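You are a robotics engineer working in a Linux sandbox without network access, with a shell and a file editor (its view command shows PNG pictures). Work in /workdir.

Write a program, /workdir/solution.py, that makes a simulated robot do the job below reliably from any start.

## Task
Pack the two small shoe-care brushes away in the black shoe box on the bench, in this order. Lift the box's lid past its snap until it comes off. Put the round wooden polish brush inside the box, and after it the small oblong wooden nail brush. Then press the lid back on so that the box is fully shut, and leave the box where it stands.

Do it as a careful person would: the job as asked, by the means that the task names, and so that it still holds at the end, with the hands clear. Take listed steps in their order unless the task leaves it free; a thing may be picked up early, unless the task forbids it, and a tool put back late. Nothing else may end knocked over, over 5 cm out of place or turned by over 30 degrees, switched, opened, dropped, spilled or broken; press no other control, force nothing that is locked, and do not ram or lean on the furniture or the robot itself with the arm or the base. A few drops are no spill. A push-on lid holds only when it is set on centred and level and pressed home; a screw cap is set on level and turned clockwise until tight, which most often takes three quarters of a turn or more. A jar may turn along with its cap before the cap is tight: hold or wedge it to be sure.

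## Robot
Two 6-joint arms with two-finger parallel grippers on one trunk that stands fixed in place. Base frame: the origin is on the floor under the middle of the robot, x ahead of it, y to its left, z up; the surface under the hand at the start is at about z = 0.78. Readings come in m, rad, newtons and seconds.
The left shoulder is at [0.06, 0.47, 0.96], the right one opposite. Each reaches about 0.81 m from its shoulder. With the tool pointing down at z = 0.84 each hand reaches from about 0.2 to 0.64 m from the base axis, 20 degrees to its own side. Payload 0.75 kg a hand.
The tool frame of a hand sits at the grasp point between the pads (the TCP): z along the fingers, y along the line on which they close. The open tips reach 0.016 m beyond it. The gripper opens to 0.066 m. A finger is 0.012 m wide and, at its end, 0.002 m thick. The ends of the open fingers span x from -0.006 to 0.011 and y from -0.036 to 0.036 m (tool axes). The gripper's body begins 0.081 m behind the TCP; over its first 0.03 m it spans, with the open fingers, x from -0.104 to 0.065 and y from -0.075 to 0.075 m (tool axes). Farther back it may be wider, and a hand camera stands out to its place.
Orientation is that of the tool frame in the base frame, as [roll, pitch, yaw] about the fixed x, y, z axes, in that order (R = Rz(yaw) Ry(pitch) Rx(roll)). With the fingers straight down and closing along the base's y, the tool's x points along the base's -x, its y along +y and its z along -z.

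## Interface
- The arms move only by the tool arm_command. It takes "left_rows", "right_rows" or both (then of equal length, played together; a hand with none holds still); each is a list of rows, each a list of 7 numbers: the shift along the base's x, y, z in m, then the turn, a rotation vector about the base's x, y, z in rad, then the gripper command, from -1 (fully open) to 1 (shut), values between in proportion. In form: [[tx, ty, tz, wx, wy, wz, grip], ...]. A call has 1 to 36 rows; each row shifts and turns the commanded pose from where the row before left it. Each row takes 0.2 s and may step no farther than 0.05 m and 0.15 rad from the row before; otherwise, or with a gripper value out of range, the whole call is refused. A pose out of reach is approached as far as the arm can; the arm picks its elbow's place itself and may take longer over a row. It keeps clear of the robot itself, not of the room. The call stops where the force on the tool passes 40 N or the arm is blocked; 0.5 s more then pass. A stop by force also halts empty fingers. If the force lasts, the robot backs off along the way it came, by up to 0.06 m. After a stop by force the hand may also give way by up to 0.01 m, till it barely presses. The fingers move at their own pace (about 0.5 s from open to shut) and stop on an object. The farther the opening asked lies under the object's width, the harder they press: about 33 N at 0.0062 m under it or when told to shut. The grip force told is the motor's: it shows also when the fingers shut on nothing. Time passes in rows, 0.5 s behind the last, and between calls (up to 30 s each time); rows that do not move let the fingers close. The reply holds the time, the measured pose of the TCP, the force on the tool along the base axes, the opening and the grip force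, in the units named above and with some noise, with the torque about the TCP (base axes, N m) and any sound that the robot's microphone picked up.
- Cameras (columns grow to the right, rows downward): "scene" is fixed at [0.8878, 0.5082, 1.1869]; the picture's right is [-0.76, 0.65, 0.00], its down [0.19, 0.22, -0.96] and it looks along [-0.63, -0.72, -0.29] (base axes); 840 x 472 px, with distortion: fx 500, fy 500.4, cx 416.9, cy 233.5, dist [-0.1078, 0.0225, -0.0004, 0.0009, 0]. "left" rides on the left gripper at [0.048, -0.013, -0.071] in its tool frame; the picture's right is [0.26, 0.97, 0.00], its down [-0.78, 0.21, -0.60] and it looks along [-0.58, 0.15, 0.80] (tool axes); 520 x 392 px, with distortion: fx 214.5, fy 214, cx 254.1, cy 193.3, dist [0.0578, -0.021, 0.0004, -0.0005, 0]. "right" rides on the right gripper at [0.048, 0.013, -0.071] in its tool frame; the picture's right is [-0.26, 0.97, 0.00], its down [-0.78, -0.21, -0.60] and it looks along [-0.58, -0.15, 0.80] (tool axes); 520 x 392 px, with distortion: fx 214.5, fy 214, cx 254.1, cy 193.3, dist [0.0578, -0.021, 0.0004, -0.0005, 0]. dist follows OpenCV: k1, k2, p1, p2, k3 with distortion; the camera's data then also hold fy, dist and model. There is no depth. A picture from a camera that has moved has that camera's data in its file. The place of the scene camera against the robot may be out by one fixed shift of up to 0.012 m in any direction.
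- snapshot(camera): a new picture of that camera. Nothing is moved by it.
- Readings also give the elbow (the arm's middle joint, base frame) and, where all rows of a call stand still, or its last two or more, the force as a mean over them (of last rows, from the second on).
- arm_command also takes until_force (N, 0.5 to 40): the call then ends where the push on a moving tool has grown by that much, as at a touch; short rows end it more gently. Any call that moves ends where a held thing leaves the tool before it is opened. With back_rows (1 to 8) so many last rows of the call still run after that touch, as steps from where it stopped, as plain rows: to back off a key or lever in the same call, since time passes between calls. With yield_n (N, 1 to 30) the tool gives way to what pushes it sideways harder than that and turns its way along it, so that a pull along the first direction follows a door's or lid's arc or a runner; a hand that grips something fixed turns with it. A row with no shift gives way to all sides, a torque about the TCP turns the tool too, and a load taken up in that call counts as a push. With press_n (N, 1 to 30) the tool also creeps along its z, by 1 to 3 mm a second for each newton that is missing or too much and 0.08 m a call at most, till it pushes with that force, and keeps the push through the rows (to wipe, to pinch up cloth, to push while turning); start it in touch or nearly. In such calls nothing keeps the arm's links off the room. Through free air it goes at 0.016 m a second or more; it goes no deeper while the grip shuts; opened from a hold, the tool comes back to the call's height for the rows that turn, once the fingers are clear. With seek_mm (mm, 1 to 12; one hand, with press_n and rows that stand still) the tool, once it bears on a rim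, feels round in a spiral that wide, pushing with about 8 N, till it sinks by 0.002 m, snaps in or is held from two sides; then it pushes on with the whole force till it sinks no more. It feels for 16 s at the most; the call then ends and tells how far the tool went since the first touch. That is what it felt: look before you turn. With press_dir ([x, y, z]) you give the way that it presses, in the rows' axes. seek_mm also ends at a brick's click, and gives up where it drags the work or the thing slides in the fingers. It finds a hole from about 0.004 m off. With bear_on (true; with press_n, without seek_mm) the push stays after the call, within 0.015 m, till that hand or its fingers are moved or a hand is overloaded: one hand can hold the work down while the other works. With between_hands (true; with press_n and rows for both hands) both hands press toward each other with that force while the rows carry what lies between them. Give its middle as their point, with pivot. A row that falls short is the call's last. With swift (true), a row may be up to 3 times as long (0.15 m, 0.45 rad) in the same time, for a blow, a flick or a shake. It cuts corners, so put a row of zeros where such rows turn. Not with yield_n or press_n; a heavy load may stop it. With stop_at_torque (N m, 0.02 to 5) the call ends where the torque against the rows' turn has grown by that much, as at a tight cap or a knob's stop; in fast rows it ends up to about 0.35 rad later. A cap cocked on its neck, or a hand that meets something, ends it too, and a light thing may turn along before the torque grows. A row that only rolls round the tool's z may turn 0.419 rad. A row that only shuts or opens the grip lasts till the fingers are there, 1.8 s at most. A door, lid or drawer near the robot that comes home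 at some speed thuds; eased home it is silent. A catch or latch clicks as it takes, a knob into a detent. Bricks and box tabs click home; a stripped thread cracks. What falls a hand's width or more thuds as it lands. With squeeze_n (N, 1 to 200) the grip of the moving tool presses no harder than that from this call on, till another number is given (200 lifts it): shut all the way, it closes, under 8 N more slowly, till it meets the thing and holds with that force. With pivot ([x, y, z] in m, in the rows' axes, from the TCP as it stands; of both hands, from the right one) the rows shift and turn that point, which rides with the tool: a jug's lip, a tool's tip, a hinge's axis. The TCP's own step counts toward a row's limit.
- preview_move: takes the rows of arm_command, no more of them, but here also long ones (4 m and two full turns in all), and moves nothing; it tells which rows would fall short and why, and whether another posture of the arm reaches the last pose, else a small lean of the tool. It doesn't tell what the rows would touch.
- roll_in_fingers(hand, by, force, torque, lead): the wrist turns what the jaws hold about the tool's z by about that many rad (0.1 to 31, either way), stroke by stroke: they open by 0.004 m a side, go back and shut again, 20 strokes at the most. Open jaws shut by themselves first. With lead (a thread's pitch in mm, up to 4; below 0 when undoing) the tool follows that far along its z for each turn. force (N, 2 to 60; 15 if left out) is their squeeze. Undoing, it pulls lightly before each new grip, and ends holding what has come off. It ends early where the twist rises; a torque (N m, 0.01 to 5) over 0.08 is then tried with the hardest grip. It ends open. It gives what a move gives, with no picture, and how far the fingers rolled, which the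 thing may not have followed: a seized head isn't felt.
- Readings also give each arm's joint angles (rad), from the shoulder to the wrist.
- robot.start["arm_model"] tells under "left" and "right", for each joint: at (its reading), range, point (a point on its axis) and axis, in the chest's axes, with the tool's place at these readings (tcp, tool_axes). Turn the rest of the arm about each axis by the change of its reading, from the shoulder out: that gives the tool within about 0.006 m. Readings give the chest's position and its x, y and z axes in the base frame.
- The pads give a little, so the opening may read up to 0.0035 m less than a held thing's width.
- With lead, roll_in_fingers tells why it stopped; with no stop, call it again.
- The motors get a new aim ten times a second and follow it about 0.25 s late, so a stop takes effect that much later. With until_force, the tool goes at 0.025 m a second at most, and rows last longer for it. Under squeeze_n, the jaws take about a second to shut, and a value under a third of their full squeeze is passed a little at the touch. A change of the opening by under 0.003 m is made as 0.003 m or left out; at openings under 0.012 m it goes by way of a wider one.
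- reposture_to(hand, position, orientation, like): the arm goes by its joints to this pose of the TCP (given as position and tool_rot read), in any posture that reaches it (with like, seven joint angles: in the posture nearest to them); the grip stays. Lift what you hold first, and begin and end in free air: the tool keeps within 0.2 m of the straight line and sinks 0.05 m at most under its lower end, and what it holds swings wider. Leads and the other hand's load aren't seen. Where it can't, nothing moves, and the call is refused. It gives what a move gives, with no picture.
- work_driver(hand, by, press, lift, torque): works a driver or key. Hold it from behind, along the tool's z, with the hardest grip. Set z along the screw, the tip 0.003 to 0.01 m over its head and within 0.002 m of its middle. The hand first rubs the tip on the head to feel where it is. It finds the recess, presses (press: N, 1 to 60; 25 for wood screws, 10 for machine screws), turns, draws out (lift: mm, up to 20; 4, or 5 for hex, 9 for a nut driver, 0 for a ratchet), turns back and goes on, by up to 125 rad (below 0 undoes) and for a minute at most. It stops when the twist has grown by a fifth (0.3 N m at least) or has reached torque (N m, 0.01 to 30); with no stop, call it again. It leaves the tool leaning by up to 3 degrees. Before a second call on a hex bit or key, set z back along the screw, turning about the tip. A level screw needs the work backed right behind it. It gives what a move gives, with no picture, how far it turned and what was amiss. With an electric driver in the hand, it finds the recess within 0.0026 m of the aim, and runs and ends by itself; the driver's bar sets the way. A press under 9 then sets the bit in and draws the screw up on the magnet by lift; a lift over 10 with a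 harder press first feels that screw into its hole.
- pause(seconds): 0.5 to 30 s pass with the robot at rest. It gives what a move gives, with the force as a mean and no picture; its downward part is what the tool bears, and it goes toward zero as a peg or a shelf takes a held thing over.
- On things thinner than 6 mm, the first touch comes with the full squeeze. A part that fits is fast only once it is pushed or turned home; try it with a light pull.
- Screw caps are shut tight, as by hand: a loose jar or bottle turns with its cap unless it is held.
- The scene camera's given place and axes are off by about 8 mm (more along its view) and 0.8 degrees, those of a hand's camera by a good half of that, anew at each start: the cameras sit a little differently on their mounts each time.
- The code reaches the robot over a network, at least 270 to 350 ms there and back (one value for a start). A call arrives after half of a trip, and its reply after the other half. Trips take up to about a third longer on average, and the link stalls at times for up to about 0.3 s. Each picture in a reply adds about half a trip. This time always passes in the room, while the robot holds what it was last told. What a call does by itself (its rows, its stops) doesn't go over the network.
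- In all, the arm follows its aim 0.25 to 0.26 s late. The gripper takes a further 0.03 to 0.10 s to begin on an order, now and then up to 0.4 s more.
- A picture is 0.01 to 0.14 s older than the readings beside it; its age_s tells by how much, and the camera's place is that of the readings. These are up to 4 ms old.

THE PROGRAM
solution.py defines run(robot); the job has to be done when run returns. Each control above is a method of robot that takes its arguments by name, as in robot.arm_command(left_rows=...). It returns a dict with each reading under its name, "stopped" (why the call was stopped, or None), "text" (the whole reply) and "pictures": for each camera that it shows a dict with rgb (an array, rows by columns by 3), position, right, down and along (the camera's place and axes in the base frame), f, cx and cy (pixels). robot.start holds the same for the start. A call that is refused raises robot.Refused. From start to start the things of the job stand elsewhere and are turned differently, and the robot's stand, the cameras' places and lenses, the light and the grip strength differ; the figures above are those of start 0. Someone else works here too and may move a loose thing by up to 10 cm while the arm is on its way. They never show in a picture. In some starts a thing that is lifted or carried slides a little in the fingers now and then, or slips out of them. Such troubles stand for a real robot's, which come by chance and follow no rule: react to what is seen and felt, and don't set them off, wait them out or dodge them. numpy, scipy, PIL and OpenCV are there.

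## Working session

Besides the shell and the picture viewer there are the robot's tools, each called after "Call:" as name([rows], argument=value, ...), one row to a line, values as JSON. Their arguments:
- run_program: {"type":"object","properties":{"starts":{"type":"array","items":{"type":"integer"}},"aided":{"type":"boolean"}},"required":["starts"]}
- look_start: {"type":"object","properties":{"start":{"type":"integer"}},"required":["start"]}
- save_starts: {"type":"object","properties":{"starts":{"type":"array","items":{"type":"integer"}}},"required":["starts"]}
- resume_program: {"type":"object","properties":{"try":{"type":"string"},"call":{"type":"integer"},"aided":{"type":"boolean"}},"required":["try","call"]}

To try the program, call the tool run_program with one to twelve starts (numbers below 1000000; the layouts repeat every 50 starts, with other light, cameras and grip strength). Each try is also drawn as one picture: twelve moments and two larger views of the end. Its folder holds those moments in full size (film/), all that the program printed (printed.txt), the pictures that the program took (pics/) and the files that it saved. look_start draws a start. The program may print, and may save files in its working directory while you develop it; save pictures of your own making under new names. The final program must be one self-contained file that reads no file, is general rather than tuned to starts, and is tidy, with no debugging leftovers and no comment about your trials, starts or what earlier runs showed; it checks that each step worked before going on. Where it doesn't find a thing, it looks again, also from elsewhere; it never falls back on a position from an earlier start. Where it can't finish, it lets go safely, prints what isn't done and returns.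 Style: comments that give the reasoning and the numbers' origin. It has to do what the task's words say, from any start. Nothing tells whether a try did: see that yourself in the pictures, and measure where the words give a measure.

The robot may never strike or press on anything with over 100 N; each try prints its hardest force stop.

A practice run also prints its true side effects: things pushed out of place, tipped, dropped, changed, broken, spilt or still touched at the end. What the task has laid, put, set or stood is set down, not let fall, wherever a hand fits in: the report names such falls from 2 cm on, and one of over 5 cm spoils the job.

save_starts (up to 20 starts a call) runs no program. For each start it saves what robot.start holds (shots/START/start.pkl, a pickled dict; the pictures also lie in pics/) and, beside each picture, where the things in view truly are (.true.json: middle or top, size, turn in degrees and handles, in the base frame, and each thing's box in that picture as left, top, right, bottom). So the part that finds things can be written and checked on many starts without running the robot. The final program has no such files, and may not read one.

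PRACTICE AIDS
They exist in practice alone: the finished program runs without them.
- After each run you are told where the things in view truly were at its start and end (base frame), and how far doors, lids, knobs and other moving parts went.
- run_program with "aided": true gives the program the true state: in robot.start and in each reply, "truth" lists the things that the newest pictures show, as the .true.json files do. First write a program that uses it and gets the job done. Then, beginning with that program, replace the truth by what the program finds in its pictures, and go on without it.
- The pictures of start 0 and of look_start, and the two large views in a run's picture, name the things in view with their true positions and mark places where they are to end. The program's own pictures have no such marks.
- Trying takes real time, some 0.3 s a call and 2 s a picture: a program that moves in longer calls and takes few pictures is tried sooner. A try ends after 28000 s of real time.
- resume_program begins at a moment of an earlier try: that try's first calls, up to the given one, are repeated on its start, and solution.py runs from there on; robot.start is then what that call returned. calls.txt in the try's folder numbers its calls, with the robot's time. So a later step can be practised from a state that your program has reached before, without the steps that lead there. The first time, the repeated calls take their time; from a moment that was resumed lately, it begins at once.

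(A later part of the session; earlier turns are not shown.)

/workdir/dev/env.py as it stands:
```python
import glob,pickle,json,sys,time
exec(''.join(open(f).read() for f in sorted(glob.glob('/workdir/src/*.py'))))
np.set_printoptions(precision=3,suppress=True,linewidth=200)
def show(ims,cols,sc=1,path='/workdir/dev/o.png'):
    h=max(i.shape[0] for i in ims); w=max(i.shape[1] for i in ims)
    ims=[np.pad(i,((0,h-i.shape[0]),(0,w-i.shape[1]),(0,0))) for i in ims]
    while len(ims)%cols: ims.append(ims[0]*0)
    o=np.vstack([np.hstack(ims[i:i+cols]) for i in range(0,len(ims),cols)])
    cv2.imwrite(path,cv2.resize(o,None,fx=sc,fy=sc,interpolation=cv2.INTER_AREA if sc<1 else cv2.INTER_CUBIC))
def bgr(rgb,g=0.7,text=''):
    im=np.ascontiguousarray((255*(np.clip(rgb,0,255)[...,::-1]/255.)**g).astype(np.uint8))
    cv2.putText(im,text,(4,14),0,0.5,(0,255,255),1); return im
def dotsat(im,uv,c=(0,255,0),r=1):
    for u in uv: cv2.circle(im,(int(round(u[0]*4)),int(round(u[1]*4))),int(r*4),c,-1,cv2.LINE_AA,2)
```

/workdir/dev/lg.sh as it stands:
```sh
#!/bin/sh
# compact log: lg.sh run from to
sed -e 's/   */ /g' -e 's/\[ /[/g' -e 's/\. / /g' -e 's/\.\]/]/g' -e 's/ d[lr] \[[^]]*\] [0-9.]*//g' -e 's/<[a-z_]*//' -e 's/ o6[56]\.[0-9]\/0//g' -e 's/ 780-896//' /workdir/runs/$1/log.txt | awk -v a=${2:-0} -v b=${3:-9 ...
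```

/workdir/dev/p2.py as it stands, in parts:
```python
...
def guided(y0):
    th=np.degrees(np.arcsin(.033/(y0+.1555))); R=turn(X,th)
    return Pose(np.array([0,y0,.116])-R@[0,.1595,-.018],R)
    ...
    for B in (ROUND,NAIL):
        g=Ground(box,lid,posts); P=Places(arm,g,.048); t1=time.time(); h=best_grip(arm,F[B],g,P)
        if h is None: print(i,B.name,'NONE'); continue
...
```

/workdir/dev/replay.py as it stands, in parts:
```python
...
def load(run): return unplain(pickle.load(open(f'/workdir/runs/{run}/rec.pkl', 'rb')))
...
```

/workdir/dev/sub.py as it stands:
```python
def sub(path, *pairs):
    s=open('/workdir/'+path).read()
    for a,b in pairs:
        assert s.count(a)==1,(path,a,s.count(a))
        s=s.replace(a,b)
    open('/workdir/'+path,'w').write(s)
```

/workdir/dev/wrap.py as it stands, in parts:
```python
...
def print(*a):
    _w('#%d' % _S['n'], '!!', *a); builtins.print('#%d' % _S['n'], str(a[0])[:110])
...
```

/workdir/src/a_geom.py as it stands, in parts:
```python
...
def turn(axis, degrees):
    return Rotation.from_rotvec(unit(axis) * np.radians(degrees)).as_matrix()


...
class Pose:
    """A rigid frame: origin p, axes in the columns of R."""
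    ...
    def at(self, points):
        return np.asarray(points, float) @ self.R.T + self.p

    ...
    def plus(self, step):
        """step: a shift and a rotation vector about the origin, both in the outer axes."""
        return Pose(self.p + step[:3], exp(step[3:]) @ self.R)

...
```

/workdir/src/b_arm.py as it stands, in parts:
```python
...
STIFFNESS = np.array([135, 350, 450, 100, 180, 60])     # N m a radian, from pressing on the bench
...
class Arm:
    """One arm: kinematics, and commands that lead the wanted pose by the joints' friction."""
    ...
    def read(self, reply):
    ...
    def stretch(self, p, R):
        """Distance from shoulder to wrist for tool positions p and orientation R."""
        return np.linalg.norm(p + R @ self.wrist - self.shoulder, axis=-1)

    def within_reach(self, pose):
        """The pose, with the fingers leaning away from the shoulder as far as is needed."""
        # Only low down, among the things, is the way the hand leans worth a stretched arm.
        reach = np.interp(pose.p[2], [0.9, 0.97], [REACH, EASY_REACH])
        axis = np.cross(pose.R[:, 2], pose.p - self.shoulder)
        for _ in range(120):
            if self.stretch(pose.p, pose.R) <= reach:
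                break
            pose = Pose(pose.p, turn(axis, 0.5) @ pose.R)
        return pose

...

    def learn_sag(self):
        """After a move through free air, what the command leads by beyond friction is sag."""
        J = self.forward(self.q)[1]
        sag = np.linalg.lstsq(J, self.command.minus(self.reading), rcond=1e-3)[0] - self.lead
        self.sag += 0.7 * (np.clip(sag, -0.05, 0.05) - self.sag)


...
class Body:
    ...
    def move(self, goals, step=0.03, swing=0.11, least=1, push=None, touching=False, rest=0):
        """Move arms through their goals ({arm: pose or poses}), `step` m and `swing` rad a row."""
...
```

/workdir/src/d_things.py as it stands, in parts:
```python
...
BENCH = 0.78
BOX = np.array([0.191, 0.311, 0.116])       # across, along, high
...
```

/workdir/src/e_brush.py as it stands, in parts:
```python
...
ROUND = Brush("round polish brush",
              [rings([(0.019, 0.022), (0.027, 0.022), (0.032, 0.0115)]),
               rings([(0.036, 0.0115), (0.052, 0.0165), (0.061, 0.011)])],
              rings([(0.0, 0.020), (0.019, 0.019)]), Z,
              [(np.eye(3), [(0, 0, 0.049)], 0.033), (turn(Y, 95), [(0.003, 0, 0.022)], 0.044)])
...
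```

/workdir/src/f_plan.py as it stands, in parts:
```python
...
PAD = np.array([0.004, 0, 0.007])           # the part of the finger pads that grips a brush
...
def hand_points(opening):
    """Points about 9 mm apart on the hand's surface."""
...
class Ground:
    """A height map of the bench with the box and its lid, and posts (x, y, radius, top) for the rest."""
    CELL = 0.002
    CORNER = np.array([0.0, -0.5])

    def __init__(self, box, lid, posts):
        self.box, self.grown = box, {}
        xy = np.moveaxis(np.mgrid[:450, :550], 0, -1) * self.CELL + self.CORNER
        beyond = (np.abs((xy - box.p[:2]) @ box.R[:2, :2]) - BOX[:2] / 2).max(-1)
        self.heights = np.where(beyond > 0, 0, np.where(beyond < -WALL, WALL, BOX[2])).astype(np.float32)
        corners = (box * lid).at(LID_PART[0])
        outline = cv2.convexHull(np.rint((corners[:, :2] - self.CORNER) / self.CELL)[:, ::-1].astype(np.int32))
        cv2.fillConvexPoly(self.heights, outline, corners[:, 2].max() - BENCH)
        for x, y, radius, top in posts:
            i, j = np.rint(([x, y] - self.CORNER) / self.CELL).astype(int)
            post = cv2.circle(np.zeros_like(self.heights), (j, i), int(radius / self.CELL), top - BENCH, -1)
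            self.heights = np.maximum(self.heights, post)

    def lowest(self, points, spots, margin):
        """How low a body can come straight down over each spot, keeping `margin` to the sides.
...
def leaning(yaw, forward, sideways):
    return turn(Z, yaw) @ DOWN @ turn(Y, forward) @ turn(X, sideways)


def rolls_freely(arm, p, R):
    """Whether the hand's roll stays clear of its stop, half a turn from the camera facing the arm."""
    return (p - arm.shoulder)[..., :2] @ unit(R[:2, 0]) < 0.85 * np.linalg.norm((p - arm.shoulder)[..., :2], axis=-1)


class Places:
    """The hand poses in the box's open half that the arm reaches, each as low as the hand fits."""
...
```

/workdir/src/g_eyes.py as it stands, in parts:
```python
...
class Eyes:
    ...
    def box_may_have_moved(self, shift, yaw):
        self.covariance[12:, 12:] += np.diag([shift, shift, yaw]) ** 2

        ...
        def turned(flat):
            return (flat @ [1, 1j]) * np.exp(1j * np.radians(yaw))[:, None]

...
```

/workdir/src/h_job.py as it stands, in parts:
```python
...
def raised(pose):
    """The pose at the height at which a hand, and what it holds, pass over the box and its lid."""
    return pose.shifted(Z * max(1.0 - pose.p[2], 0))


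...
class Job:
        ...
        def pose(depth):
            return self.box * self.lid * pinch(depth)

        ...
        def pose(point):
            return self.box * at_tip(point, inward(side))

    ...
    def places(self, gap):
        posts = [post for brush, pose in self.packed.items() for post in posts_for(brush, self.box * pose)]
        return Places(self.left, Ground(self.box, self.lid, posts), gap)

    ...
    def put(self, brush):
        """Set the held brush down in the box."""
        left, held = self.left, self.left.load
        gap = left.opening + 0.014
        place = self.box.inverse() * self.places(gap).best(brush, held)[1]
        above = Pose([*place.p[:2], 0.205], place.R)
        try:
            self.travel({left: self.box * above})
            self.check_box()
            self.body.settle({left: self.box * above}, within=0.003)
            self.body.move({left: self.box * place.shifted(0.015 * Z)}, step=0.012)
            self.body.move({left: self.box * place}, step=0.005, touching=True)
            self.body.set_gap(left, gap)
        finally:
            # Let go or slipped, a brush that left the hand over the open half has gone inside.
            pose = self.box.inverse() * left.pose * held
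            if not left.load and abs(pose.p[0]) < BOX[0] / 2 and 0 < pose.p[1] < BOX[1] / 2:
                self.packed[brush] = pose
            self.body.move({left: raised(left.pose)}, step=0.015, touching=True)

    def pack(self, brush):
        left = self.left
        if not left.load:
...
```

```bash
cd /workdir; sh dev/lg.sh 020_start0 0 70 200
```

```text
#0 sight [92] [0.9] box [509 -99] y-2.3 | lid[510 -100 882 y-90 t0 864-900] box[510 -100 838 y-90 t0] round[572 146 811 y137 t0 780-842] nail[475 135 797 y118 t0 780-814]
#0 sight [92] [0.98] box [508 -112] y-2.1 | 
#1 4s travel L[386 239 1007] F[0 0 6] R[388 -466 1012] F[-15 2 -6] | 
#3 mount [96] [0.59] [0.9 0.3 -0.4 0.1 0.3 -0 ]
#3 mount [97] [0.58] [-0.1 -0.6 -0.4 0.1 -0.1 0.6]
#3 sight [112] [0.95] box [503 -111] y-1.3 | 
#3 sight [114] [0.97] box [503 -122] y-2.0 | 
#4 13s travel L[507 103 911] F[6 -1 6] R[487 -345 870] F[-1 -1 5] | 
#6 sight [121] [0.78] box [501 -113] y-1.1 | 
#7 15s pry L[504 65 874] F[-18 12 2] o0.0/26 R[496 -295 859] F[-14 -1 6] o30.0/0 | 
#9 sight [122] [0.79] box [500 -112] y-1.0 | 
#10 18s pry L[503 56 864] F[5 0 5] o0.0/26 R[498 -284 858] F[-8 -2 6] o30.0/0 | lid[510 -103 882 y-90 t0 864-900] box[510 -103 838 y-90 t0]
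#11 >> ['stopped in row 10 (left hand): the force on the tool passed its limit at 40 N (the readings are from after the stop); the commanded pose is now the measured one']
#11 21s pry L[505 53 853] F[-2 2 0] o0.0/0 R[501 -284 857] F[-6 -1 1] o30.0/0 | lid[512 -105 882 y-88 t0 864-900] box[512 -105 838 y-88 t0]
#12 23s draw_back L[506 62 856] F[22 -13 -6] o0.0/0 R[505 -295 856] F[2 1 1] o30.0/0 | 
#13 24s draw_back L[508 100 861] F[18 -10 -6] o0.0/0 R[508 -335 857] F[-14 2 4] o30.0/0 | 
#13 !! Setback: stopped in row 10 (left hand): the force on the tool passed its limit at 40 N (the readings are from after the stop)
#14 27s travel L[509 106 930] F[5 -2 6] R[500 -336 880] F[3 0 5] | 
#16 sight [108] [0.78] box [501 -117] y1.3 | 
#17 30s pry L[496 63 877] F[-17 12 3] o0.0/26 R[507 -299 862] F[-16 -1 6] o30.0/0 | 
#19 sight [119] [0.78] box [501 -116] y1.4 | 
#20 33s pry L[497 52 863] F[-17 14 4] o0.0/26 R[507 -287 857] F[-16 -1 5] o30.0/0 | lid[512 -108 882 y-88 t0 864-900] box[512 -108 838 y-88 t0]
#21 34s pry L[497 52 862] F[-19 14 2] o0.0/25 R[506 -287 858] F[-2 -1 0] o30.0/0 | 
#22 35s pry L[497 50 864] F[11 -3 2] o0.0/25 | lid[512 -109 882 y-88 t0 864-900] box[512 -109 838 y-88 t0]
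#23 36s pry L[497 50 863] F[20 -10 -6] o0.0/26 R[506 -288 858] F[-2 -1 -1] o30.0/0 | 
#24 >> ['stopped in row 8 (left hand): the force on the tool passed its limit at 40 N (the readings are from after the stop); the commanded pose is now the measured one']
#24 38s pry L[500 48 855] F[8 -4 0] o0.0/0 R[508 -287 855] F[3 -1 0] o30.0/0 | lid[512 -110 882 y-86 t0 864-900] box[512 -110 838 y-86 t0]
#25 40s draw_back L[498 61 854] F[20 -13 -8] o0.0/0 R[508 -300 856] F[-16 2 5] o30.0/0 | 
#26 41s draw_back L[492 103 855] F[18 -10 -7] o0.0/0 R[510 -343 857] F[-16 3 5] o30.0/0 | 
#26 !! Setback: stopped in row 8 (left hand): the force on the tool passed its limit at 40 N (the readings are from after the stop)
#27 44s travel L[494 108 924] F[4 -3 6] R[506 -343 881] F[4 -1 4] | 
#29 sight [106] [0.75] box [501 -121] y3.6 | 
#30 47s pry L[488 56 874] F[-15 10 3] o0.0/23 R[513 -302 861] F[-16 -1 6] o30.0/0 | 
#32 sight [120] [0.81] box [501 -120] y3.7 | 
#33 50s pry L[491 47 863] F[-17 13 5] o0.0/23 R[514 -293 858] F[-11 -2 6] o30.0/0 | lid[512 -113 882 y-86 t0 864-900] box[512 -113 838 y-86 t0]
#34 51s pry L[490 46 862] F[-13 10 2] o0.0/23 R[513 -292 856] F[-13 -2 5] o30.0/0 | lid[513 -114 882 y-86 t0 864-900] box[513 -114 838 y-86 t0]
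#35 52s pry L[491 46 864] F[-18 13 3] o0.0/23 R[513 -292 857] F[-2 -2 -7] o30.0/0 | 
#36 53s pry R[514 -292 857] F[14 -4 -9] o30.0/0 | 
#37 56s pry L[492 42 857] F[-12 32 5] o0.0/23 R[515 -290 856] F[4 -26 -5] o30.0/0 | lid[513 -115 882 y-84 t0 864-900] box[513 -115 838 y-84 t0]
#38 58s pry R[514 -290 863] F[12 -25 -9] o30.0/0 | lid[513 -116 882 y-84 t0 864-900] box[513 -116 838 y-84 t0]
#39 60s pry R[519 -292 870] F[-16 -25 4] o30.0/0 | lid[514 -117 886 y-83 t1 864-908] box[514 -118 842 y-83 t1 780-903]
#40 62s pry R[524 -292 871] F[-19 -25 6] o30.0/0 | lid[516 -117 889 y-82 t3 864-914] box[517 -119 845 y-82 t3 780-910]
#41 >> ['heard: pop']
#41 64s pry R[529 -293 874] F[-20 -28 5] o30.0/0 | lid[520 -115 892 y-82 t4 863-921] box[519 -119 848 y-82 t3 780-916]
#42 66s pry R[523 -293 856] F[26 -27 -9] o30.0/0 | lid[520 -117 881 y-83 t0 864-899] box[521 -119 838 y-83 t0]
#43 68s draw_back L[485 50 856] F[18 -13 -8] o0.0/23 R[528 -305 857] F[-22 1 6] o30.0/0 | box[520 -118 838 y-83 t0]
#44 69s draw_back L[480 92 858] F[16 -11 -7] o0.0/23 R[544 -345 857] F[-24 3 6] o30.0/0 | 
#45 73s travel L[399 -51 1081] F[-16 27 -14] R[519 -361 909] F[-10 1 6] | 
#47 sight [47, 73] [0.76 0.78] box [511 -123] y6.9 lid/seat [-9 -6 9] [-0.5 0.5 -0.8] | 
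#48 76s pinch_lid R[533 -308 884] F[-17 1 7] | 
#49 sight [70] [0.92] box [508 -123] y7.6 | 
#50 78s pinch_lid R[530 -294 880] F[-2 -2 -9] | 
#51 79s pinch_lid R[530 -294 884] F[-1 1 -9] | 
#52 81s pinch_lid R[530 -286 884] F[20 -3 -11] | 
#54 sight [95] [0.75] box [506 -126] y6.7 | 
#55 83s pinch_lid R[531 -286 886] F[12 -2 -2] o34.8/33 | lid[520 -114 884 y-83 t0 865-902] box[520 -114 838 y-83 t0]
#56 87s lift_lid R[527 -327 953] F[6 -1 2] o34.8/33 | lid[517 -156 974 y-83 t11 921-1026]
#58 sight [28, 57] [0.74 0.68] box [507 -124] y6.9 lid/seat [-3 -37 92] [7.4 -7.2 -2.7] | 
#59 90s lift_lid R[527 -325 939] F[-19 3 4] o34.8/33 | lid[511 -156 960 y-81 t11 905-1014]
#60 90s lift_lid R[526 -324 936] F[-15 1 5] o34.8/33 | lid[509 -155 956 y-81 t11 903-1010]
#61 93s lift_lid R[528 -321 907] F[-18 1 6] o34.8/33 | lid[511 -152 927 y-81 t11 874-980]
#62 94s lift_lid R[538 -322 908] F[-18 2 6] o34.8/33 | lid[521 -153 928 y-81 t11 876-981] box[521 -113 838 y-83 t0]
#63 96s lift_lid R[537 -322 894] F[-18 3 7] o34.8/33 | lid[521 -153 915 y-81 t9 873-957] box[517 -114 838 y-83 t0]
#64 98s lift_lid R[538 -321 882] F[4 -2 4] o34.8/33 | lid[522 -151 898 y-82 t7 859-937] box[518 -114 838 y-82 t0]
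#65 100s let_lid_go R[538 -321 881] F[-1 0 4] | lid[523 -151 895 y-82 t7 859-932]
#66 101s let_lid_go R[529 -320 882] F[20 -2 -8] | 
#67 103s lift_lid R[529 -319 882] F[17 -3 -9] | 
#68 104s draw_back R[530 -333 881] F[-18 3 4] | 
#69 106s draw_back R[535 -376 881] F[-19 5 7] | 
#70 108s travel L[402 -61 1079] F[16 -23 10] R[540 -392 903] F[-14 4 5] | 
end lid[523 -151 895 y-82 t7 859-932] box[518 -114 838 y-82 t0] round[572 146 811 y137 t0 780-842] nail[475 135 797 y118 t0 780-814]
```

```bash
cd /workdir; sh dev/lg.sh 020_start12 0 200 170
```

```text
#0 sight [126] [0.96] box [456 -48] y0.0 | lid[460 -50 882 y-90 t0 864-900] box[460 -50 838 y-90 t0] round[626 158 811 y-107 t0 780-842] nail[305 202 797 y-180 t0 780-814
#1 4s travel L[332 302 1013] F[11 -8 3] R[334 -402 1013] F[1 1 7] | 
#3 mount [90] [0.5] [-0.3 0.7 0.9 -0.1 0 -1 ]
#3 mount [88] [0.59] [-0.4 0.4 -1.9 0.2 -0.2 1.5]
#3 sight [146] [0.98] box [456 -53] y-0.7 | 
#4 12s travel L[458 172 910] F[3 1 6] R[445 -277 874] F[2 1 5] | 
#6 sight [116] [0.78] box [454 -52] y-0.5 | 
#7 15s pry L[455 128 873] F[-12 6 4] o0.0/23 R[452 -235 859] F[-12 -2 6] o29.9/0 | 
#9 sight [112] [0.79] box [454 -52] y-0.5 | 
#10 17s pry L[456 117 862] F[-11 8 3] o0.0/24 R[453 -223 857] F[-12 -4 6] o29.9/0 | lid[460 -52 882 y-90 t0 864-900] box[460 -52 838 y-90 t0]
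#11 18s pry L[455 116 863] F[-13 8 2] o0.0/24 R[454 -223 857] F[-4 -1 4] o29.9/0 | lid[460 -53 882 y-90 t0 864-900] box[460 -53 838 y-90 t0]
#12 19s pry L[457 116 863] F[3 1 -2] o0.0/24 | 
#13 20s pry L[456 115 864] F[15 -6 -6] o0.0/24 R[453 -224 855] F[15 -1 -9] o29.9/0 | lid[460 -54 882 y-90 t0 864-900] box[460 -54 838 y-90 t0]
#14 23s pry L[455 113 853] F[-9 30 3] o0.0/23 R[460 -221 859] F[-7 -28 2] o29.9/0 | lid[459 -53 882 y-88 t0 864-900] box[459 -53 838 y-88 t0]
#15 25s pry R[457 -220 862] F[15 -22 -9] o29.9/0 | lid[458 -53 883 y-89 t0 864-903] box[458 -53 839 y-89 t0 780-898]
#16 27s pry R[458 -219 868] F[-14 -24 6] o29.9/0 | lid[459 -51 886 y-88 t2 864-909] box[459 -52 842 y-88 t2 780-904]
#17 30s pry R[462 -219 870] F[-14 -25 5] o29.9/0 | lid[462 -50 889 y-87 t3 864-914] box[462 -52 845 y-87 t3 780-909]
#18 >> ['heard: pop']
#18 32s pry R[469 -219 872] F[-12 -26 6] o29.9/0 | lid[464 -47 891 y-86 t3 865-917] box[464 -52 845 y-86 t3 780-910]
#19 34s pry R[465 -221 856] F[19 -24 -10] o29.9/0 | lid[465 -50 881 y-88 t0 864-899] box[466 -53 838 y-88 t0]
#20 35s draw_back L[452 128 852] F[14 -7 -8] o0.0/24 R[470 -232 856] F[-10 0 6] o29.9/0 | lid[467 -51 881 y-87 t0 864-899] box[467 -52 838 y-87 t0]
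#21 37s draw_back L[450 173 854] F[13 -6 -7] o0.0/23 R[482 -273 856] F[-16 1 7] o29.9/0 | 
#22 41s travel L[351 21 1079] F[-12 20 -11] R[455 -292 904] F[-11 2 6] | 
#24 sight [60, 74] [0.88 0.86] box [464 -50] y2.1 lid/seat [-2 -0 7] [0.3 0.3 0.3] | 
#25 44s pinch_lid R[471 -238 884] F[-12 -1 7] | 
#26 sight [69] [0.93] box [463 -51] y2.5 | 
#27 46s pinch_lid R[470 -225 884] F[-1 -1 -9] | 
#28 48s pinch_lid R[471 -214 887] F[-3 -2 -6] | lid[467 -47 881 y-87 t0 864-899] box[467 -48 838 y-87 t0]
#30 sight [129] [0.82] box [461 -50] y2.2 | 
#31 51s pinch_lid R[472 -215 887] F[0 -2 -2] o34.8/30 | lid[467 -44 882 y-87 t0 864-901] box[467 -45 838 y-87 t0]
#32 54s lift_lid R[462 -249 952] F[14 1 -9] o34.8/30 | lid[456 -80 973 y-87 t11 920-1027] box[466 -44 838 y-87 t0]
#34 sight [48, 65] [0.8 0.74] box [460 -47] y2.3 lid/seat [-12 -35 94] [9 -6.6 -0.2] | lid[456 -80 974 y-87 t11 920-1027]
#35 57s lift_lid R[460 -248 934] F[-3 -2 4] o34.8/30 | lid[454 -79 951 y-87 t10 900-1002]
#36 58s lift_lid R[462 -247 934] F[4 -1 -8] o34.8/30 | lid[458 -79 951 y-87 t11 900-1002]
#37 60s lift_lid R[463 -247 915] F[-9 -1 5] o34.8/30 | lid[458 -78 932 y-87 t11 879-984]
#38 62s lift_lid R[472 -246 913] F[-14 1 6] o34.8/30 | lid[466 -78 930 y-87 t11 878-982] box[467 -44 838 y-87 t0]
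#39 64s lift_lid R[473 -247 900] F[-6 0 5] o34.8/30 | lid[467 -79 917 y-87 t7 876-957]
#40 66s lift_lid R[473 -247 887] F[-7 -2 6] o34.8/30 | lid[468 -78 900 y-87 t6 863-936]
#41 67s let_lid_go R[474 -247 886] F[-6 0 6] | lid[468 -78 896 y-87 t7 859-932]
#42 69s let_lid_go R[469 -245 887] F[15 0 -10] | 
#43 70s lift_lid R[469 -245 887] F[14 0 -11] | 
#44 72s draw_back R[469 -259 890] F[14 2 -10] | 
#45 74s draw_back R[471 -305 892] F[-12 2 3] | 
#46 76s travel L[356 27 1078] F[-4 4 -4] R[472 -317 908] F[-13 2 6] | 
#48 sight [54, 59] [0.7 0.75] box [463 -45] y3.0 lid/seat [-1 -36 14] [7.2 0.2 0.5] | 
#48 sight [52, 60] [0.7 0.76] box [462 -46] y2.9 lid/seat [-2 -37 15] [7.4 -0.2 0.9] | 
#49 79s pinch_lid R[473 -272 878] F[-13 -2 6] | 
#50 sight [45] [0.58] box [464 -45] y3.1 | 
#51 81s pinch_lid R[475 -254 878] F[-13 -1 7] | 
#52 83s pinch_lid R[474 -238 878] F[-1 -1 -4] | 
#54 sight [113] [0.68] box [464 -45] y3.1 | 
#55 86s pinch_lid R[475 -238 881] F[-2 -1 0] o35.4/30 | lid[468 -77 897 y-87 t7 859-935]
#56 89s slide_lid_aside R[480 -334 883] F[-13 4 8] o34.8/28 | lid[473 -174 897 y-87 t6 861-932]
#57 91s let_lid_go R[480 -335 881] F[-10 4 5] | lid[473 -176 888 y-87 t9 845-932]
#58 93s let_lid_go R[480 -344 863] F[15 -4 -12] | lid[473 -182 884 y-87 t11 837-932]
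#59 94s slide_lid_aside R[480 -344 863] F[14 -2 -11] | 
#60 96s draw_back R[479 -361 862] F[-13 4 6] | 
#61 97s draw_back R[483 -407 863] F[-13 6 5] | 
#62 100s travel L[360 27 1083] F[2 -2 -5] R[484 -420 905] F[-4 1 5] | 
#64 sight [54, 71] [0.93 0.7 ] box [464 -46] y3.1 lid/seat [-1 -140 4] [11.3 1.1 -0.1] | 
#65 104s travel L[246 207 1046] F[8 -12 4] | 
#66 sight [25] [0.93] box [463 -46] y3.0 | 
#66 brushes nail0 [302 201] c0.92 v1.00 roun0 [630 158] c0.48 v1.00
#67 109s travel L[610 167 954] F[-10 5 2] | 
#68 sight [0] [0] box [464 -46] y3.0 | 
#68 brushes roun0 [624 156] c0.64 v0.94 nail2 [689 -50] c0.63 v0.36
#69 117s travel L[622 155 913] F[-26 10 -3] | 
#70 sight [13] [1] box [463 -46] y3.1 | 
#70 brushes roun0 [625 156] c0.62 v0.85
#71 119s pick L[624 157 876] F[4 0 6] | 
#72 sight [13] [1] box [463 -46] y3.0 | 
#72 brushes roun0 [624 155] c0.63 v0.98
#73 122s pick L[624 155 837] F[4 -2 6] o56.9/0 | 
#74 sight [11] [1] box [463 -46] y3.1 | 
#74 brushes roun0 [624 156] c0.48 v1.00
#75 124s pick L[623 155 835] F[-12 6 5] o28.6/30 | round[625 158 811 y-107 t1 780-843]
#76 126s pick L[623 156 868] F[-2 0 -8] o28.6/30 | round[625 159 845 y-107 t1 813-876]
#77 133s travel L[482 7 987] F[-10 10 -1] o28.3/29 | round[489 9 965 y-134 t8 931-1000]
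#79 sight [53] [0.61] box [463 -45] y3.0 | round[488 9 962 y-135 t8 927-996]
#80 135s put L[481 5 983] F[3 -1 -6] o28.3/29 | round[487 7 962 y-134 t8 928-997]
#81 136s put L[480 4 983] F[13 -13 -1] o28.3/30 | round[486 6 962 y-135 t8 928-997]
#82 140s put L[482 6 862] F[-18 17 -1] o28.3/30 | round[485 10 842 y-138 t6 808-876]
#83 141s put L[480 6 842] F[6 -6 4] o28.3/30 | round[483 11 823 y-138 t5 789-856]
#84 143s put L[480 6 842] F[-16 14 0] o42.4/0 | round[483 14 815 y-138 t0 784-846]
#85 146s put L[481 5 1000] F[11 -9 -1] o42.4/0 | 
#86 148s travel L[445 59 977] F[-16 17 -7] | 
#87 sight [70] [0.97] box [463 -44] y3.0 | 
#87 brushes nail1 [396 -58] c0.49 v0.86 roun0 [480 15] c0.83 v1.00
#88 153s travel L[249 201 1043] F[9 -10 3] | 
#89 sight [32] [1] box [463 -44] y2.9 | 
#89 brushes nail0 [302 202] c0.93 v1.00
#90 162s travel L[275 206 889] F[-1 -2 7] | 
#91 sight [17] [0.89] box [463 -43] y2.9 | 
#91 brushes nail0 [304 202] c0.92 v1.00
#92 165s pick L[277 205 852] F[1 -2 6] | 
#93 sight [19] [0.9] box [463 -43] y2.9 | 
#93 brushes nail0 [303 203] c0.92 v1.00
#94 168s pick L[278 203 812] F[2 -2 6] o60.1/0 | 
#95 sight [12] [1] box [463 -43] y2.9 | 
#95 brushes nail0 [302 202] c0.91 v1.00
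#96 171s pick L[278 204 811] F[-4 4 4] o35.1/30 | nail[305 203 797 y179 t0 780-814]
#97 172s pick L[276 203 853] F[1 0 -10] o35.1/30 | nail[304 202 840 y179 t0 822-857]
#98 182s travel L[459 75 973] F[-19 18 -7] o35.1/30 | nail[467 96 956 y-93 t13 929-983]
#100 sight [70] [0.7] box [463 -43] y2.9 | 
#101 184s put L[459 76 978] F[21 -23 5] o35.1/30 | nail[466 97 959 y-94 t14 931-986]
#102 185s put L[457 75 983] F[20 -21 5] o35.1/30 | nail[464 96 963 y-93 t15 935-992]
#103 189s put L[455 80 831] F[-20 19 -1] o35.1/30 | lid[472 -164 884 y-87 t11 837-932] box[464 -25 838 y-87 t0] round[480 33 815 y-137 t0 784-846] nail[459 92 843 y-92 t6
#104 190s put L[459 75 819] F[4 -3 4] o35.1/29 | round[481 31 815 y-138 t0 784-846] nail[462 87 830 y-91 t59 780-880]
#105 193s put L[458 76 815] F[-2 1 -2] o48.9/0 | nail[460 90 828 y-87 t56 779-877]
#106 196s put L[460 73 1001] F[0 1 -8] o48.9/0 | 
#107 201s travel L[443 61 979] F[2 -3 6] | 
#108 sight [67] [0.89] box [460 -41] y3.1 | 
#108 brushes nail2 [390 -56] c0.50 v0.88 nail2 [403 -55] c0.43 v0.75 nail0 [475 28] c0.64 v1.00 nail1 [455 128] c0.49 v0.50
#109 205s travel L[360 31 1079] F[2 -2 -7] R[480 -421 907] F[-10 4 5] | 
#111 sight [52, 70] [0.9 0.73] box [461 -41] y3.2 lid/seat [-4 -128 6] [11.2 0.3 0.1] | 
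#112 211s travel R[481 -376 892] F[3 0 6] | 
#114 sight [128] [0.78] box [461 -40] y3.3 | 
#115 214s push_lid R[480 -349 872] F[2 -2 5] o0.0/23 | 
#116 215s push_lid R[480 -347 871] F[14 -2 -6] o0.0/23 | 
#117 222s push_lid R[471 -204 897] F[-13 -6 4] o0.0/24 | lid[464 -27 897 y-87 t6 863-932]
#118 223s draw_back R[471 -219 894] F[17 5 -6] o0.0/23 | lid[464 -25 883 y-87 t0 865-901] nail[460 90 828 y-87 t55 779-877]
#119 225s draw_back R[473 -262 891] F[15 3 -7] o0.0/24 | 
#120 230s travel L[356 33 1078] F[4 -7 4] R[485 -408 904] F[-12 4 6] | 
#122 sight [67, 41] [0.85 0.46] box [461 -33] y3.3 lid/seat [-2 -133 -5] [4.9 1.2 3.1] | 
#122 sight [52, 61] [0.91 0.81] box [462 -36] y3.1 lid/seat [-2 -2 -0] [0.3 -0.6 0.3] | 
#123 236s travel L[330 231 1067] F[8 -8 2] R[455 -33 947] F[3 1 4] o0.0/24 | 
#124 238s press_lid R[458 -38 929] F[1 1 11] o0.0/24 | lid[465 -25 883 y-87 t0 865-901]
#125 239s press_lid R[459 -37 929] F[-15 -15 7] o0.0/24 | nail[460 90 828 y-87 t55 779-876]
#126 >> ['heard: snap']
#126 240s press_lid R[459 -37 928] F[4 4 18] o0.0/24 | lid[465 -25 882 y-87 t0 864-900] box[465 -25 838 y-87 t0] round[482 31 815 y-138 t0 784-846]
#127 241s press_lid R[459 -37 928] F[0 2 18] o0.0/24 | 
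#128 243s press_lid R[460 -36 928] F[3 7 29] o0.0/24 | lid[466 -24 882 y-87 t0 864-900] box[466 -24 838 y-87 t0] round[483 32 815 y-138 t0 784-846] nail[462 91 828 y-87 t
#129 245s press_lid R[460 -41 948] F[-1 -2 -8] o0.0/24 | nail[462 91 828 y-87 t55 779-877]
#130 250s travel L[355 35 1073] F[-10 14 -7] R[466 -277 891] F[-13 0 6] | 
#132 sight [66, 75] [0.88 0.87] box [464 -33] y3.2 lid/seat [-2 -3 0] [0.1 -0.5 0 ] | 
#133 253s leave L[355 35 1075] F[-7 10 -5] R[463 -281 996] F[0 1 -8] | 
#133 !! Done.
end lid[466 -24 882 y-87 t0 864-900] box[466 -24 838 y-87 t0] round[483 32 815 y-138 t0 784-846] nail[462 91 828 y-87 t55 779-877]
```

```bash
cd /workdir/dev; cat > /tmp/ed.py <<'EOF'
from sub import sub
# 1 planner: outside of the box counts as rim height when setting down
sub('src/f_plan.py',
("""    \"\"\"A height map of the bench with the box and its lid, and posts (x, y, radius, top) for the rest.\"\"\"
    CELL = 0.002
    CORNER = np.array([0.0, -0.5])

    def __init__(self, box, lid, posts):""",
"""    \"\"\"A height map of the bench with the box and its lid, and posts (x, y, radius, top) for the rest.

    All round the box the ground is `around` high.
    \"\"\"
    CELL = 0.002
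    CORNER = np.array([0.0, -0.5])

    def __init__(self, box, lid, posts, around=0.0):"""),
("np.where(beyond > 0, 0, np.where","np.where(beyond > 0, around, np.where"))
sub('src/h_job.py',
("return Places(self.left, Ground(self.box, self.lid, posts), gap)",
 "# With the bench raised to the rim, nothing can be planned to straddle a wall.\n        return Places(self.left, Ground(self.box, self.lid, posts, around=BOX[2]), gap)"),
("""            self.body.move({left: raised(left.pose)}, step=0.015, touching=True)

    def pack""","""            self.body.move({left: raised(left.pose)}, step=0.015, touching=True)
            self.eyes.box_may_have_moved(0.008, 0.03)

    def pack"""))
# 2 brace, 4 lean about a point ahead
sub('src/b_arm.py',
("""    def within_reach(self, pose):
        \"\"\"The pose, with the fingers leaning away from the shoulder as far as is needed.\"\"\"
""","""    def within_reach(self, pose, ahead=0.0):
        \"\"\"The pose, leant toward the shoulder as far as is needed, about a point `ahead` of the fingers.\"\"\"
"""),
("""        axis = np.cross(pose.R[:, 2], pose.p - self.shoulder)
""","""        axis, point = np.cross(pose.R[:, 2], pose.p - self.shoulder), pose.at(ahead * Z)
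"""),
("pose = Pose(pose.p, turn(axis, 0.5) @ pose.R)","pose = pose.turned(turn(axis, 0.5), point)"),
("""    def learn_sag(self):""","""    def bracing(self, push):
        \"\"\"The command that holds the hand where it is against a force. With no lead, friction helps it.\"\"\"
        self.push = push
        return self.reading.plus(self.J @ (self.sag + push @ self.J[:3] / STIFFNESS))

    def learn_sag(self):"""))
EOF
python3 /tmp/ed.py; sed -i 's/g=Ground(box,lid,posts); P=Places(arm,g,.048)/g=Ground(box,lid,posts); P=Places(arm,Ground(box,lid,posts,BOX[2]),.048)/' p2.py; cd ..; python3 dev/p2.py 0.034 1 12 0 14 5 6 13 17 19
```

```text
Traceback (most recent call last):
  File "/tmp/ed.py", line 1, in <module>
    from sub import sub
ModuleNotFoundError: No module named 'sub'
Traceback (most recent call last):
  File "/workdir/dev/p2.py", line 14, in <module>
    g=Ground(box,lid,posts); P=Places(arm,Ground(box,lid,posts,BOX[2]),.048); t1=time.time(); h=best_grip(arm,F[B],g,P)
                                          ~~~~~~^^^^^^^^^^^^^^^^^^^^^^
TypeError: Ground.__init__() takes 4 positional arguments but 5 were given
```

```bash
cd /workdir/dev; PYTHONPATH=. python3 /tmp/ed.py; cd ..; python3 dev/p2.py 0.034 1 12 0 14 5 6 13 17 19
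```

```text
1 [ 0.46 -0.05] round grip [0.543 0.169 0.835] lean10 off 0.000 place [0.02  0.1   0.059] lean10 fall 0.000 gap 0.000 tilt 0 4.1 0.4s
1 [ 0.46 -0.05] nail  grip [0.236 0.132 0.809] lean20 off 0.028 place [0.02  0.12  0.055] lean 0 fall 0.012 gap -0.000 tilt 20 4.2 1.4s
12 [ 0.46 -0.05] round grip [0.626 0.158 0.837] lean30 off 0.000 place [0.02 0.06 0.07] lean20 fall 0.010 gap 0.007 tilt 10 4.1 0.1s
12 [ 0.46 -0.05] nail  grip [0.325 0.202 0.81 ] lean10 off 0.015 place [-0.04   0.11   0.048] lean10 fall 0.011 gap 0.003 tilt 14 4.0 1.3s
0 [ 0.51 -0.1 ] round grip [0.573 0.146 0.837] lean20 off 0.000 place [-0.02   0.08   0.076] lean20 fall 0.016 gap 0.016 tilt 0 1.5 0.2s
0 [ 0.51 -0.1 ] nail  grip [0.462 0.16  0.812] lean30 off 0.028 place [0.    0.09  0.089] lean22 fall 0.038 gap 0.014 tilt 51 1.5 0.3s
14 [ 0.51 -0.15] round grip [0.604 0.057 0.837] lean32 off 0.000 place [0.03  0.11  0.108] lean36 fall 0.048 gap 0.046 tilt 7 0.7 0.1s
14 [ 0.51 -0.15] nail  grip [0.538 0.163 0.808] lean30 off 0.028 place [-0.02   0.09   0.094] lean30 fall 0.038 gap 0.013 tilt 60 0.6 0.7s
5 [ 0.51 -0.1 ] round grip [0.587 0.233 0.837] lean20 off 0.000 place [-0.02   0.08   0.076] lean20 fall 0.016 gap 0.016 tilt 0 1.6 0.3s
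5 [ 0.51 -0.1 ] nail  grip [0.37  0.192 0.808] lean30 off 0.028 place [-0.02  0.09  0.09] lean20 fall 0.036 gap 0.012 tilt 50 1.6 0.7s
6 [ 0.51 -0.1 ] round grip [0.576 0.17  0.837] lean20 off 0.000 place [-0.02   0.08   0.076] lean20 fall 0.016 gap 0.016 tilt 0 1.7 0.3s
6 [ 0.51 -0.1 ] nail  grip [0.38  0.106 0.808] lean30 off 0.028 place [-0.02  0.09  0.09] lean20 fall 0.036 gap 0.012 tilt 50 1.7 0.6s
13 [ 0.46 -0.15] round grip [0.505 0.221 0.837] lean30 off 0.000 place [0.02  0.08  0.095] lean30 fall 0.035 gap 0.035 tilt 0 1.5 0.4s
13 [ 0.46 -0.15] nail  grip [0.538 0.139 0.808] lean30 off 0.028 place [-0.02   0.08   0.087] lean22 fall 0.034 gap 0.009 tilt 51 1.4 0.5s
17 [ 0.51 -0.1 ] round grip [0.637 0.165 0.837] lean30 off 0.000 place [0.03  0.08  0.097] lean30 fall 0.037 gap 0.037 tilt 0 1.4 0.1s
17 [ 0.51 -0.1 ] nail  grip [0.5   0.228 0.808] lean30 off 0.028 place [-0.01   0.08   0.085] lean22 fall 0.031 gap 0.006 tilt 51 1.5 1.1s
19 [ 0.46 -0.15] round grip [0.565 0.051 0.837] lean30 off 0.000 place [0.02  0.08  0.095] lean30 fall 0.035 gap 0.035 tilt 0 1.3 0.1s
19 [ 0.46 -0.15] nail  grip [0.336 0.111 0.812] lean30 off 0.028 place [-0.02   0.09   0.086] lean22 fall 0.036 gap 0.011 tilt 51 1.4 0.3s
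```

```bash
cd /workdir; cat > dev/p3.py <<'EOF'
exec(open('/workdir/dev/p2.py').read().split("lid=guided")[0])
from scipy.optimize import differential_evolution
lid=guided(float(sys.argv[1])); M=float(sys.argv[2])
arm=Arm('left',pickle.load(open(f'shots/0/start.pkl','rb')))
pts=hand_points(.045)
for bx,by in ((.51,-.15),(.51,-.1),(.46,-.15)):
    box=Pose([bx,by,BENCH]); g=Ground(box,lid,[],BOX[2])
    def f(a):
        R=leaning(*a[2:]); p=box.at([a[0],a[1],0]); z=g.lowest(pts@R.T,p[:2],M)
        low=(PAD@R.T)[2]-.049   # round brush upright
        z=max(z,g.lowest(ROUND.points[::3]+R@PAD-.049*Z,p[:2],.008))
        q=np.array([p[0],p[1],z])
        return z+low-.783+5*max(0,arm.stretch(q,R)-.590)+(0 if rolls_freely(arm,q,R) else .1)
    r=differential_evolution(f,[(-.07,.07),(.02,.14),(0,360),(-45,45),(-30,30)],seed=0,maxiter=60,popsize=25,tol=0,polish=False)
    print(bx,by,'fall %.3f'%r.fun,np.round(r.x,3))
EOF
for y in 0.034 0.022 -0.1; do echo y0 $y; python3 dev/p3.py $y 0.006; done
```

```text
y0 0.034
0.51 -0.15 fall 0.026 [ -0.018   0.11  273.946 -21.481 -13.438]
0.51 -0.1 fall 0.007 [ -0.028   0.11  271.022 -11.093  -5.307]
0.46 -0.15 fall 0.010 [ -0.025   0.109 270.824 -12.433  -7.396]
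y0 0.022
0.51 -0.15 fall 0.026 [ -0.016   0.111 275.045 -20.155 -16.32 ]
0.51 -0.1 fall 0.007 [ -0.016   0.112 273.962  -8.066 -11.731]
0.46 -0.15 fall 0.010 [ -0.026   0.108 270.542 -12.533  -7.206]
y0 -0.1
0.51 -0.15 fall 0.026 [ -0.026   0.108 274.116 -23.247  -9.494]
0.51 -0.1 fall 0.007 [ -0.052   0.076 358.676  -6.641  13.683]
0.46 -0.15 fall 0.010 [ -0.026   0.108 270.645 -12.974  -6.933]
```

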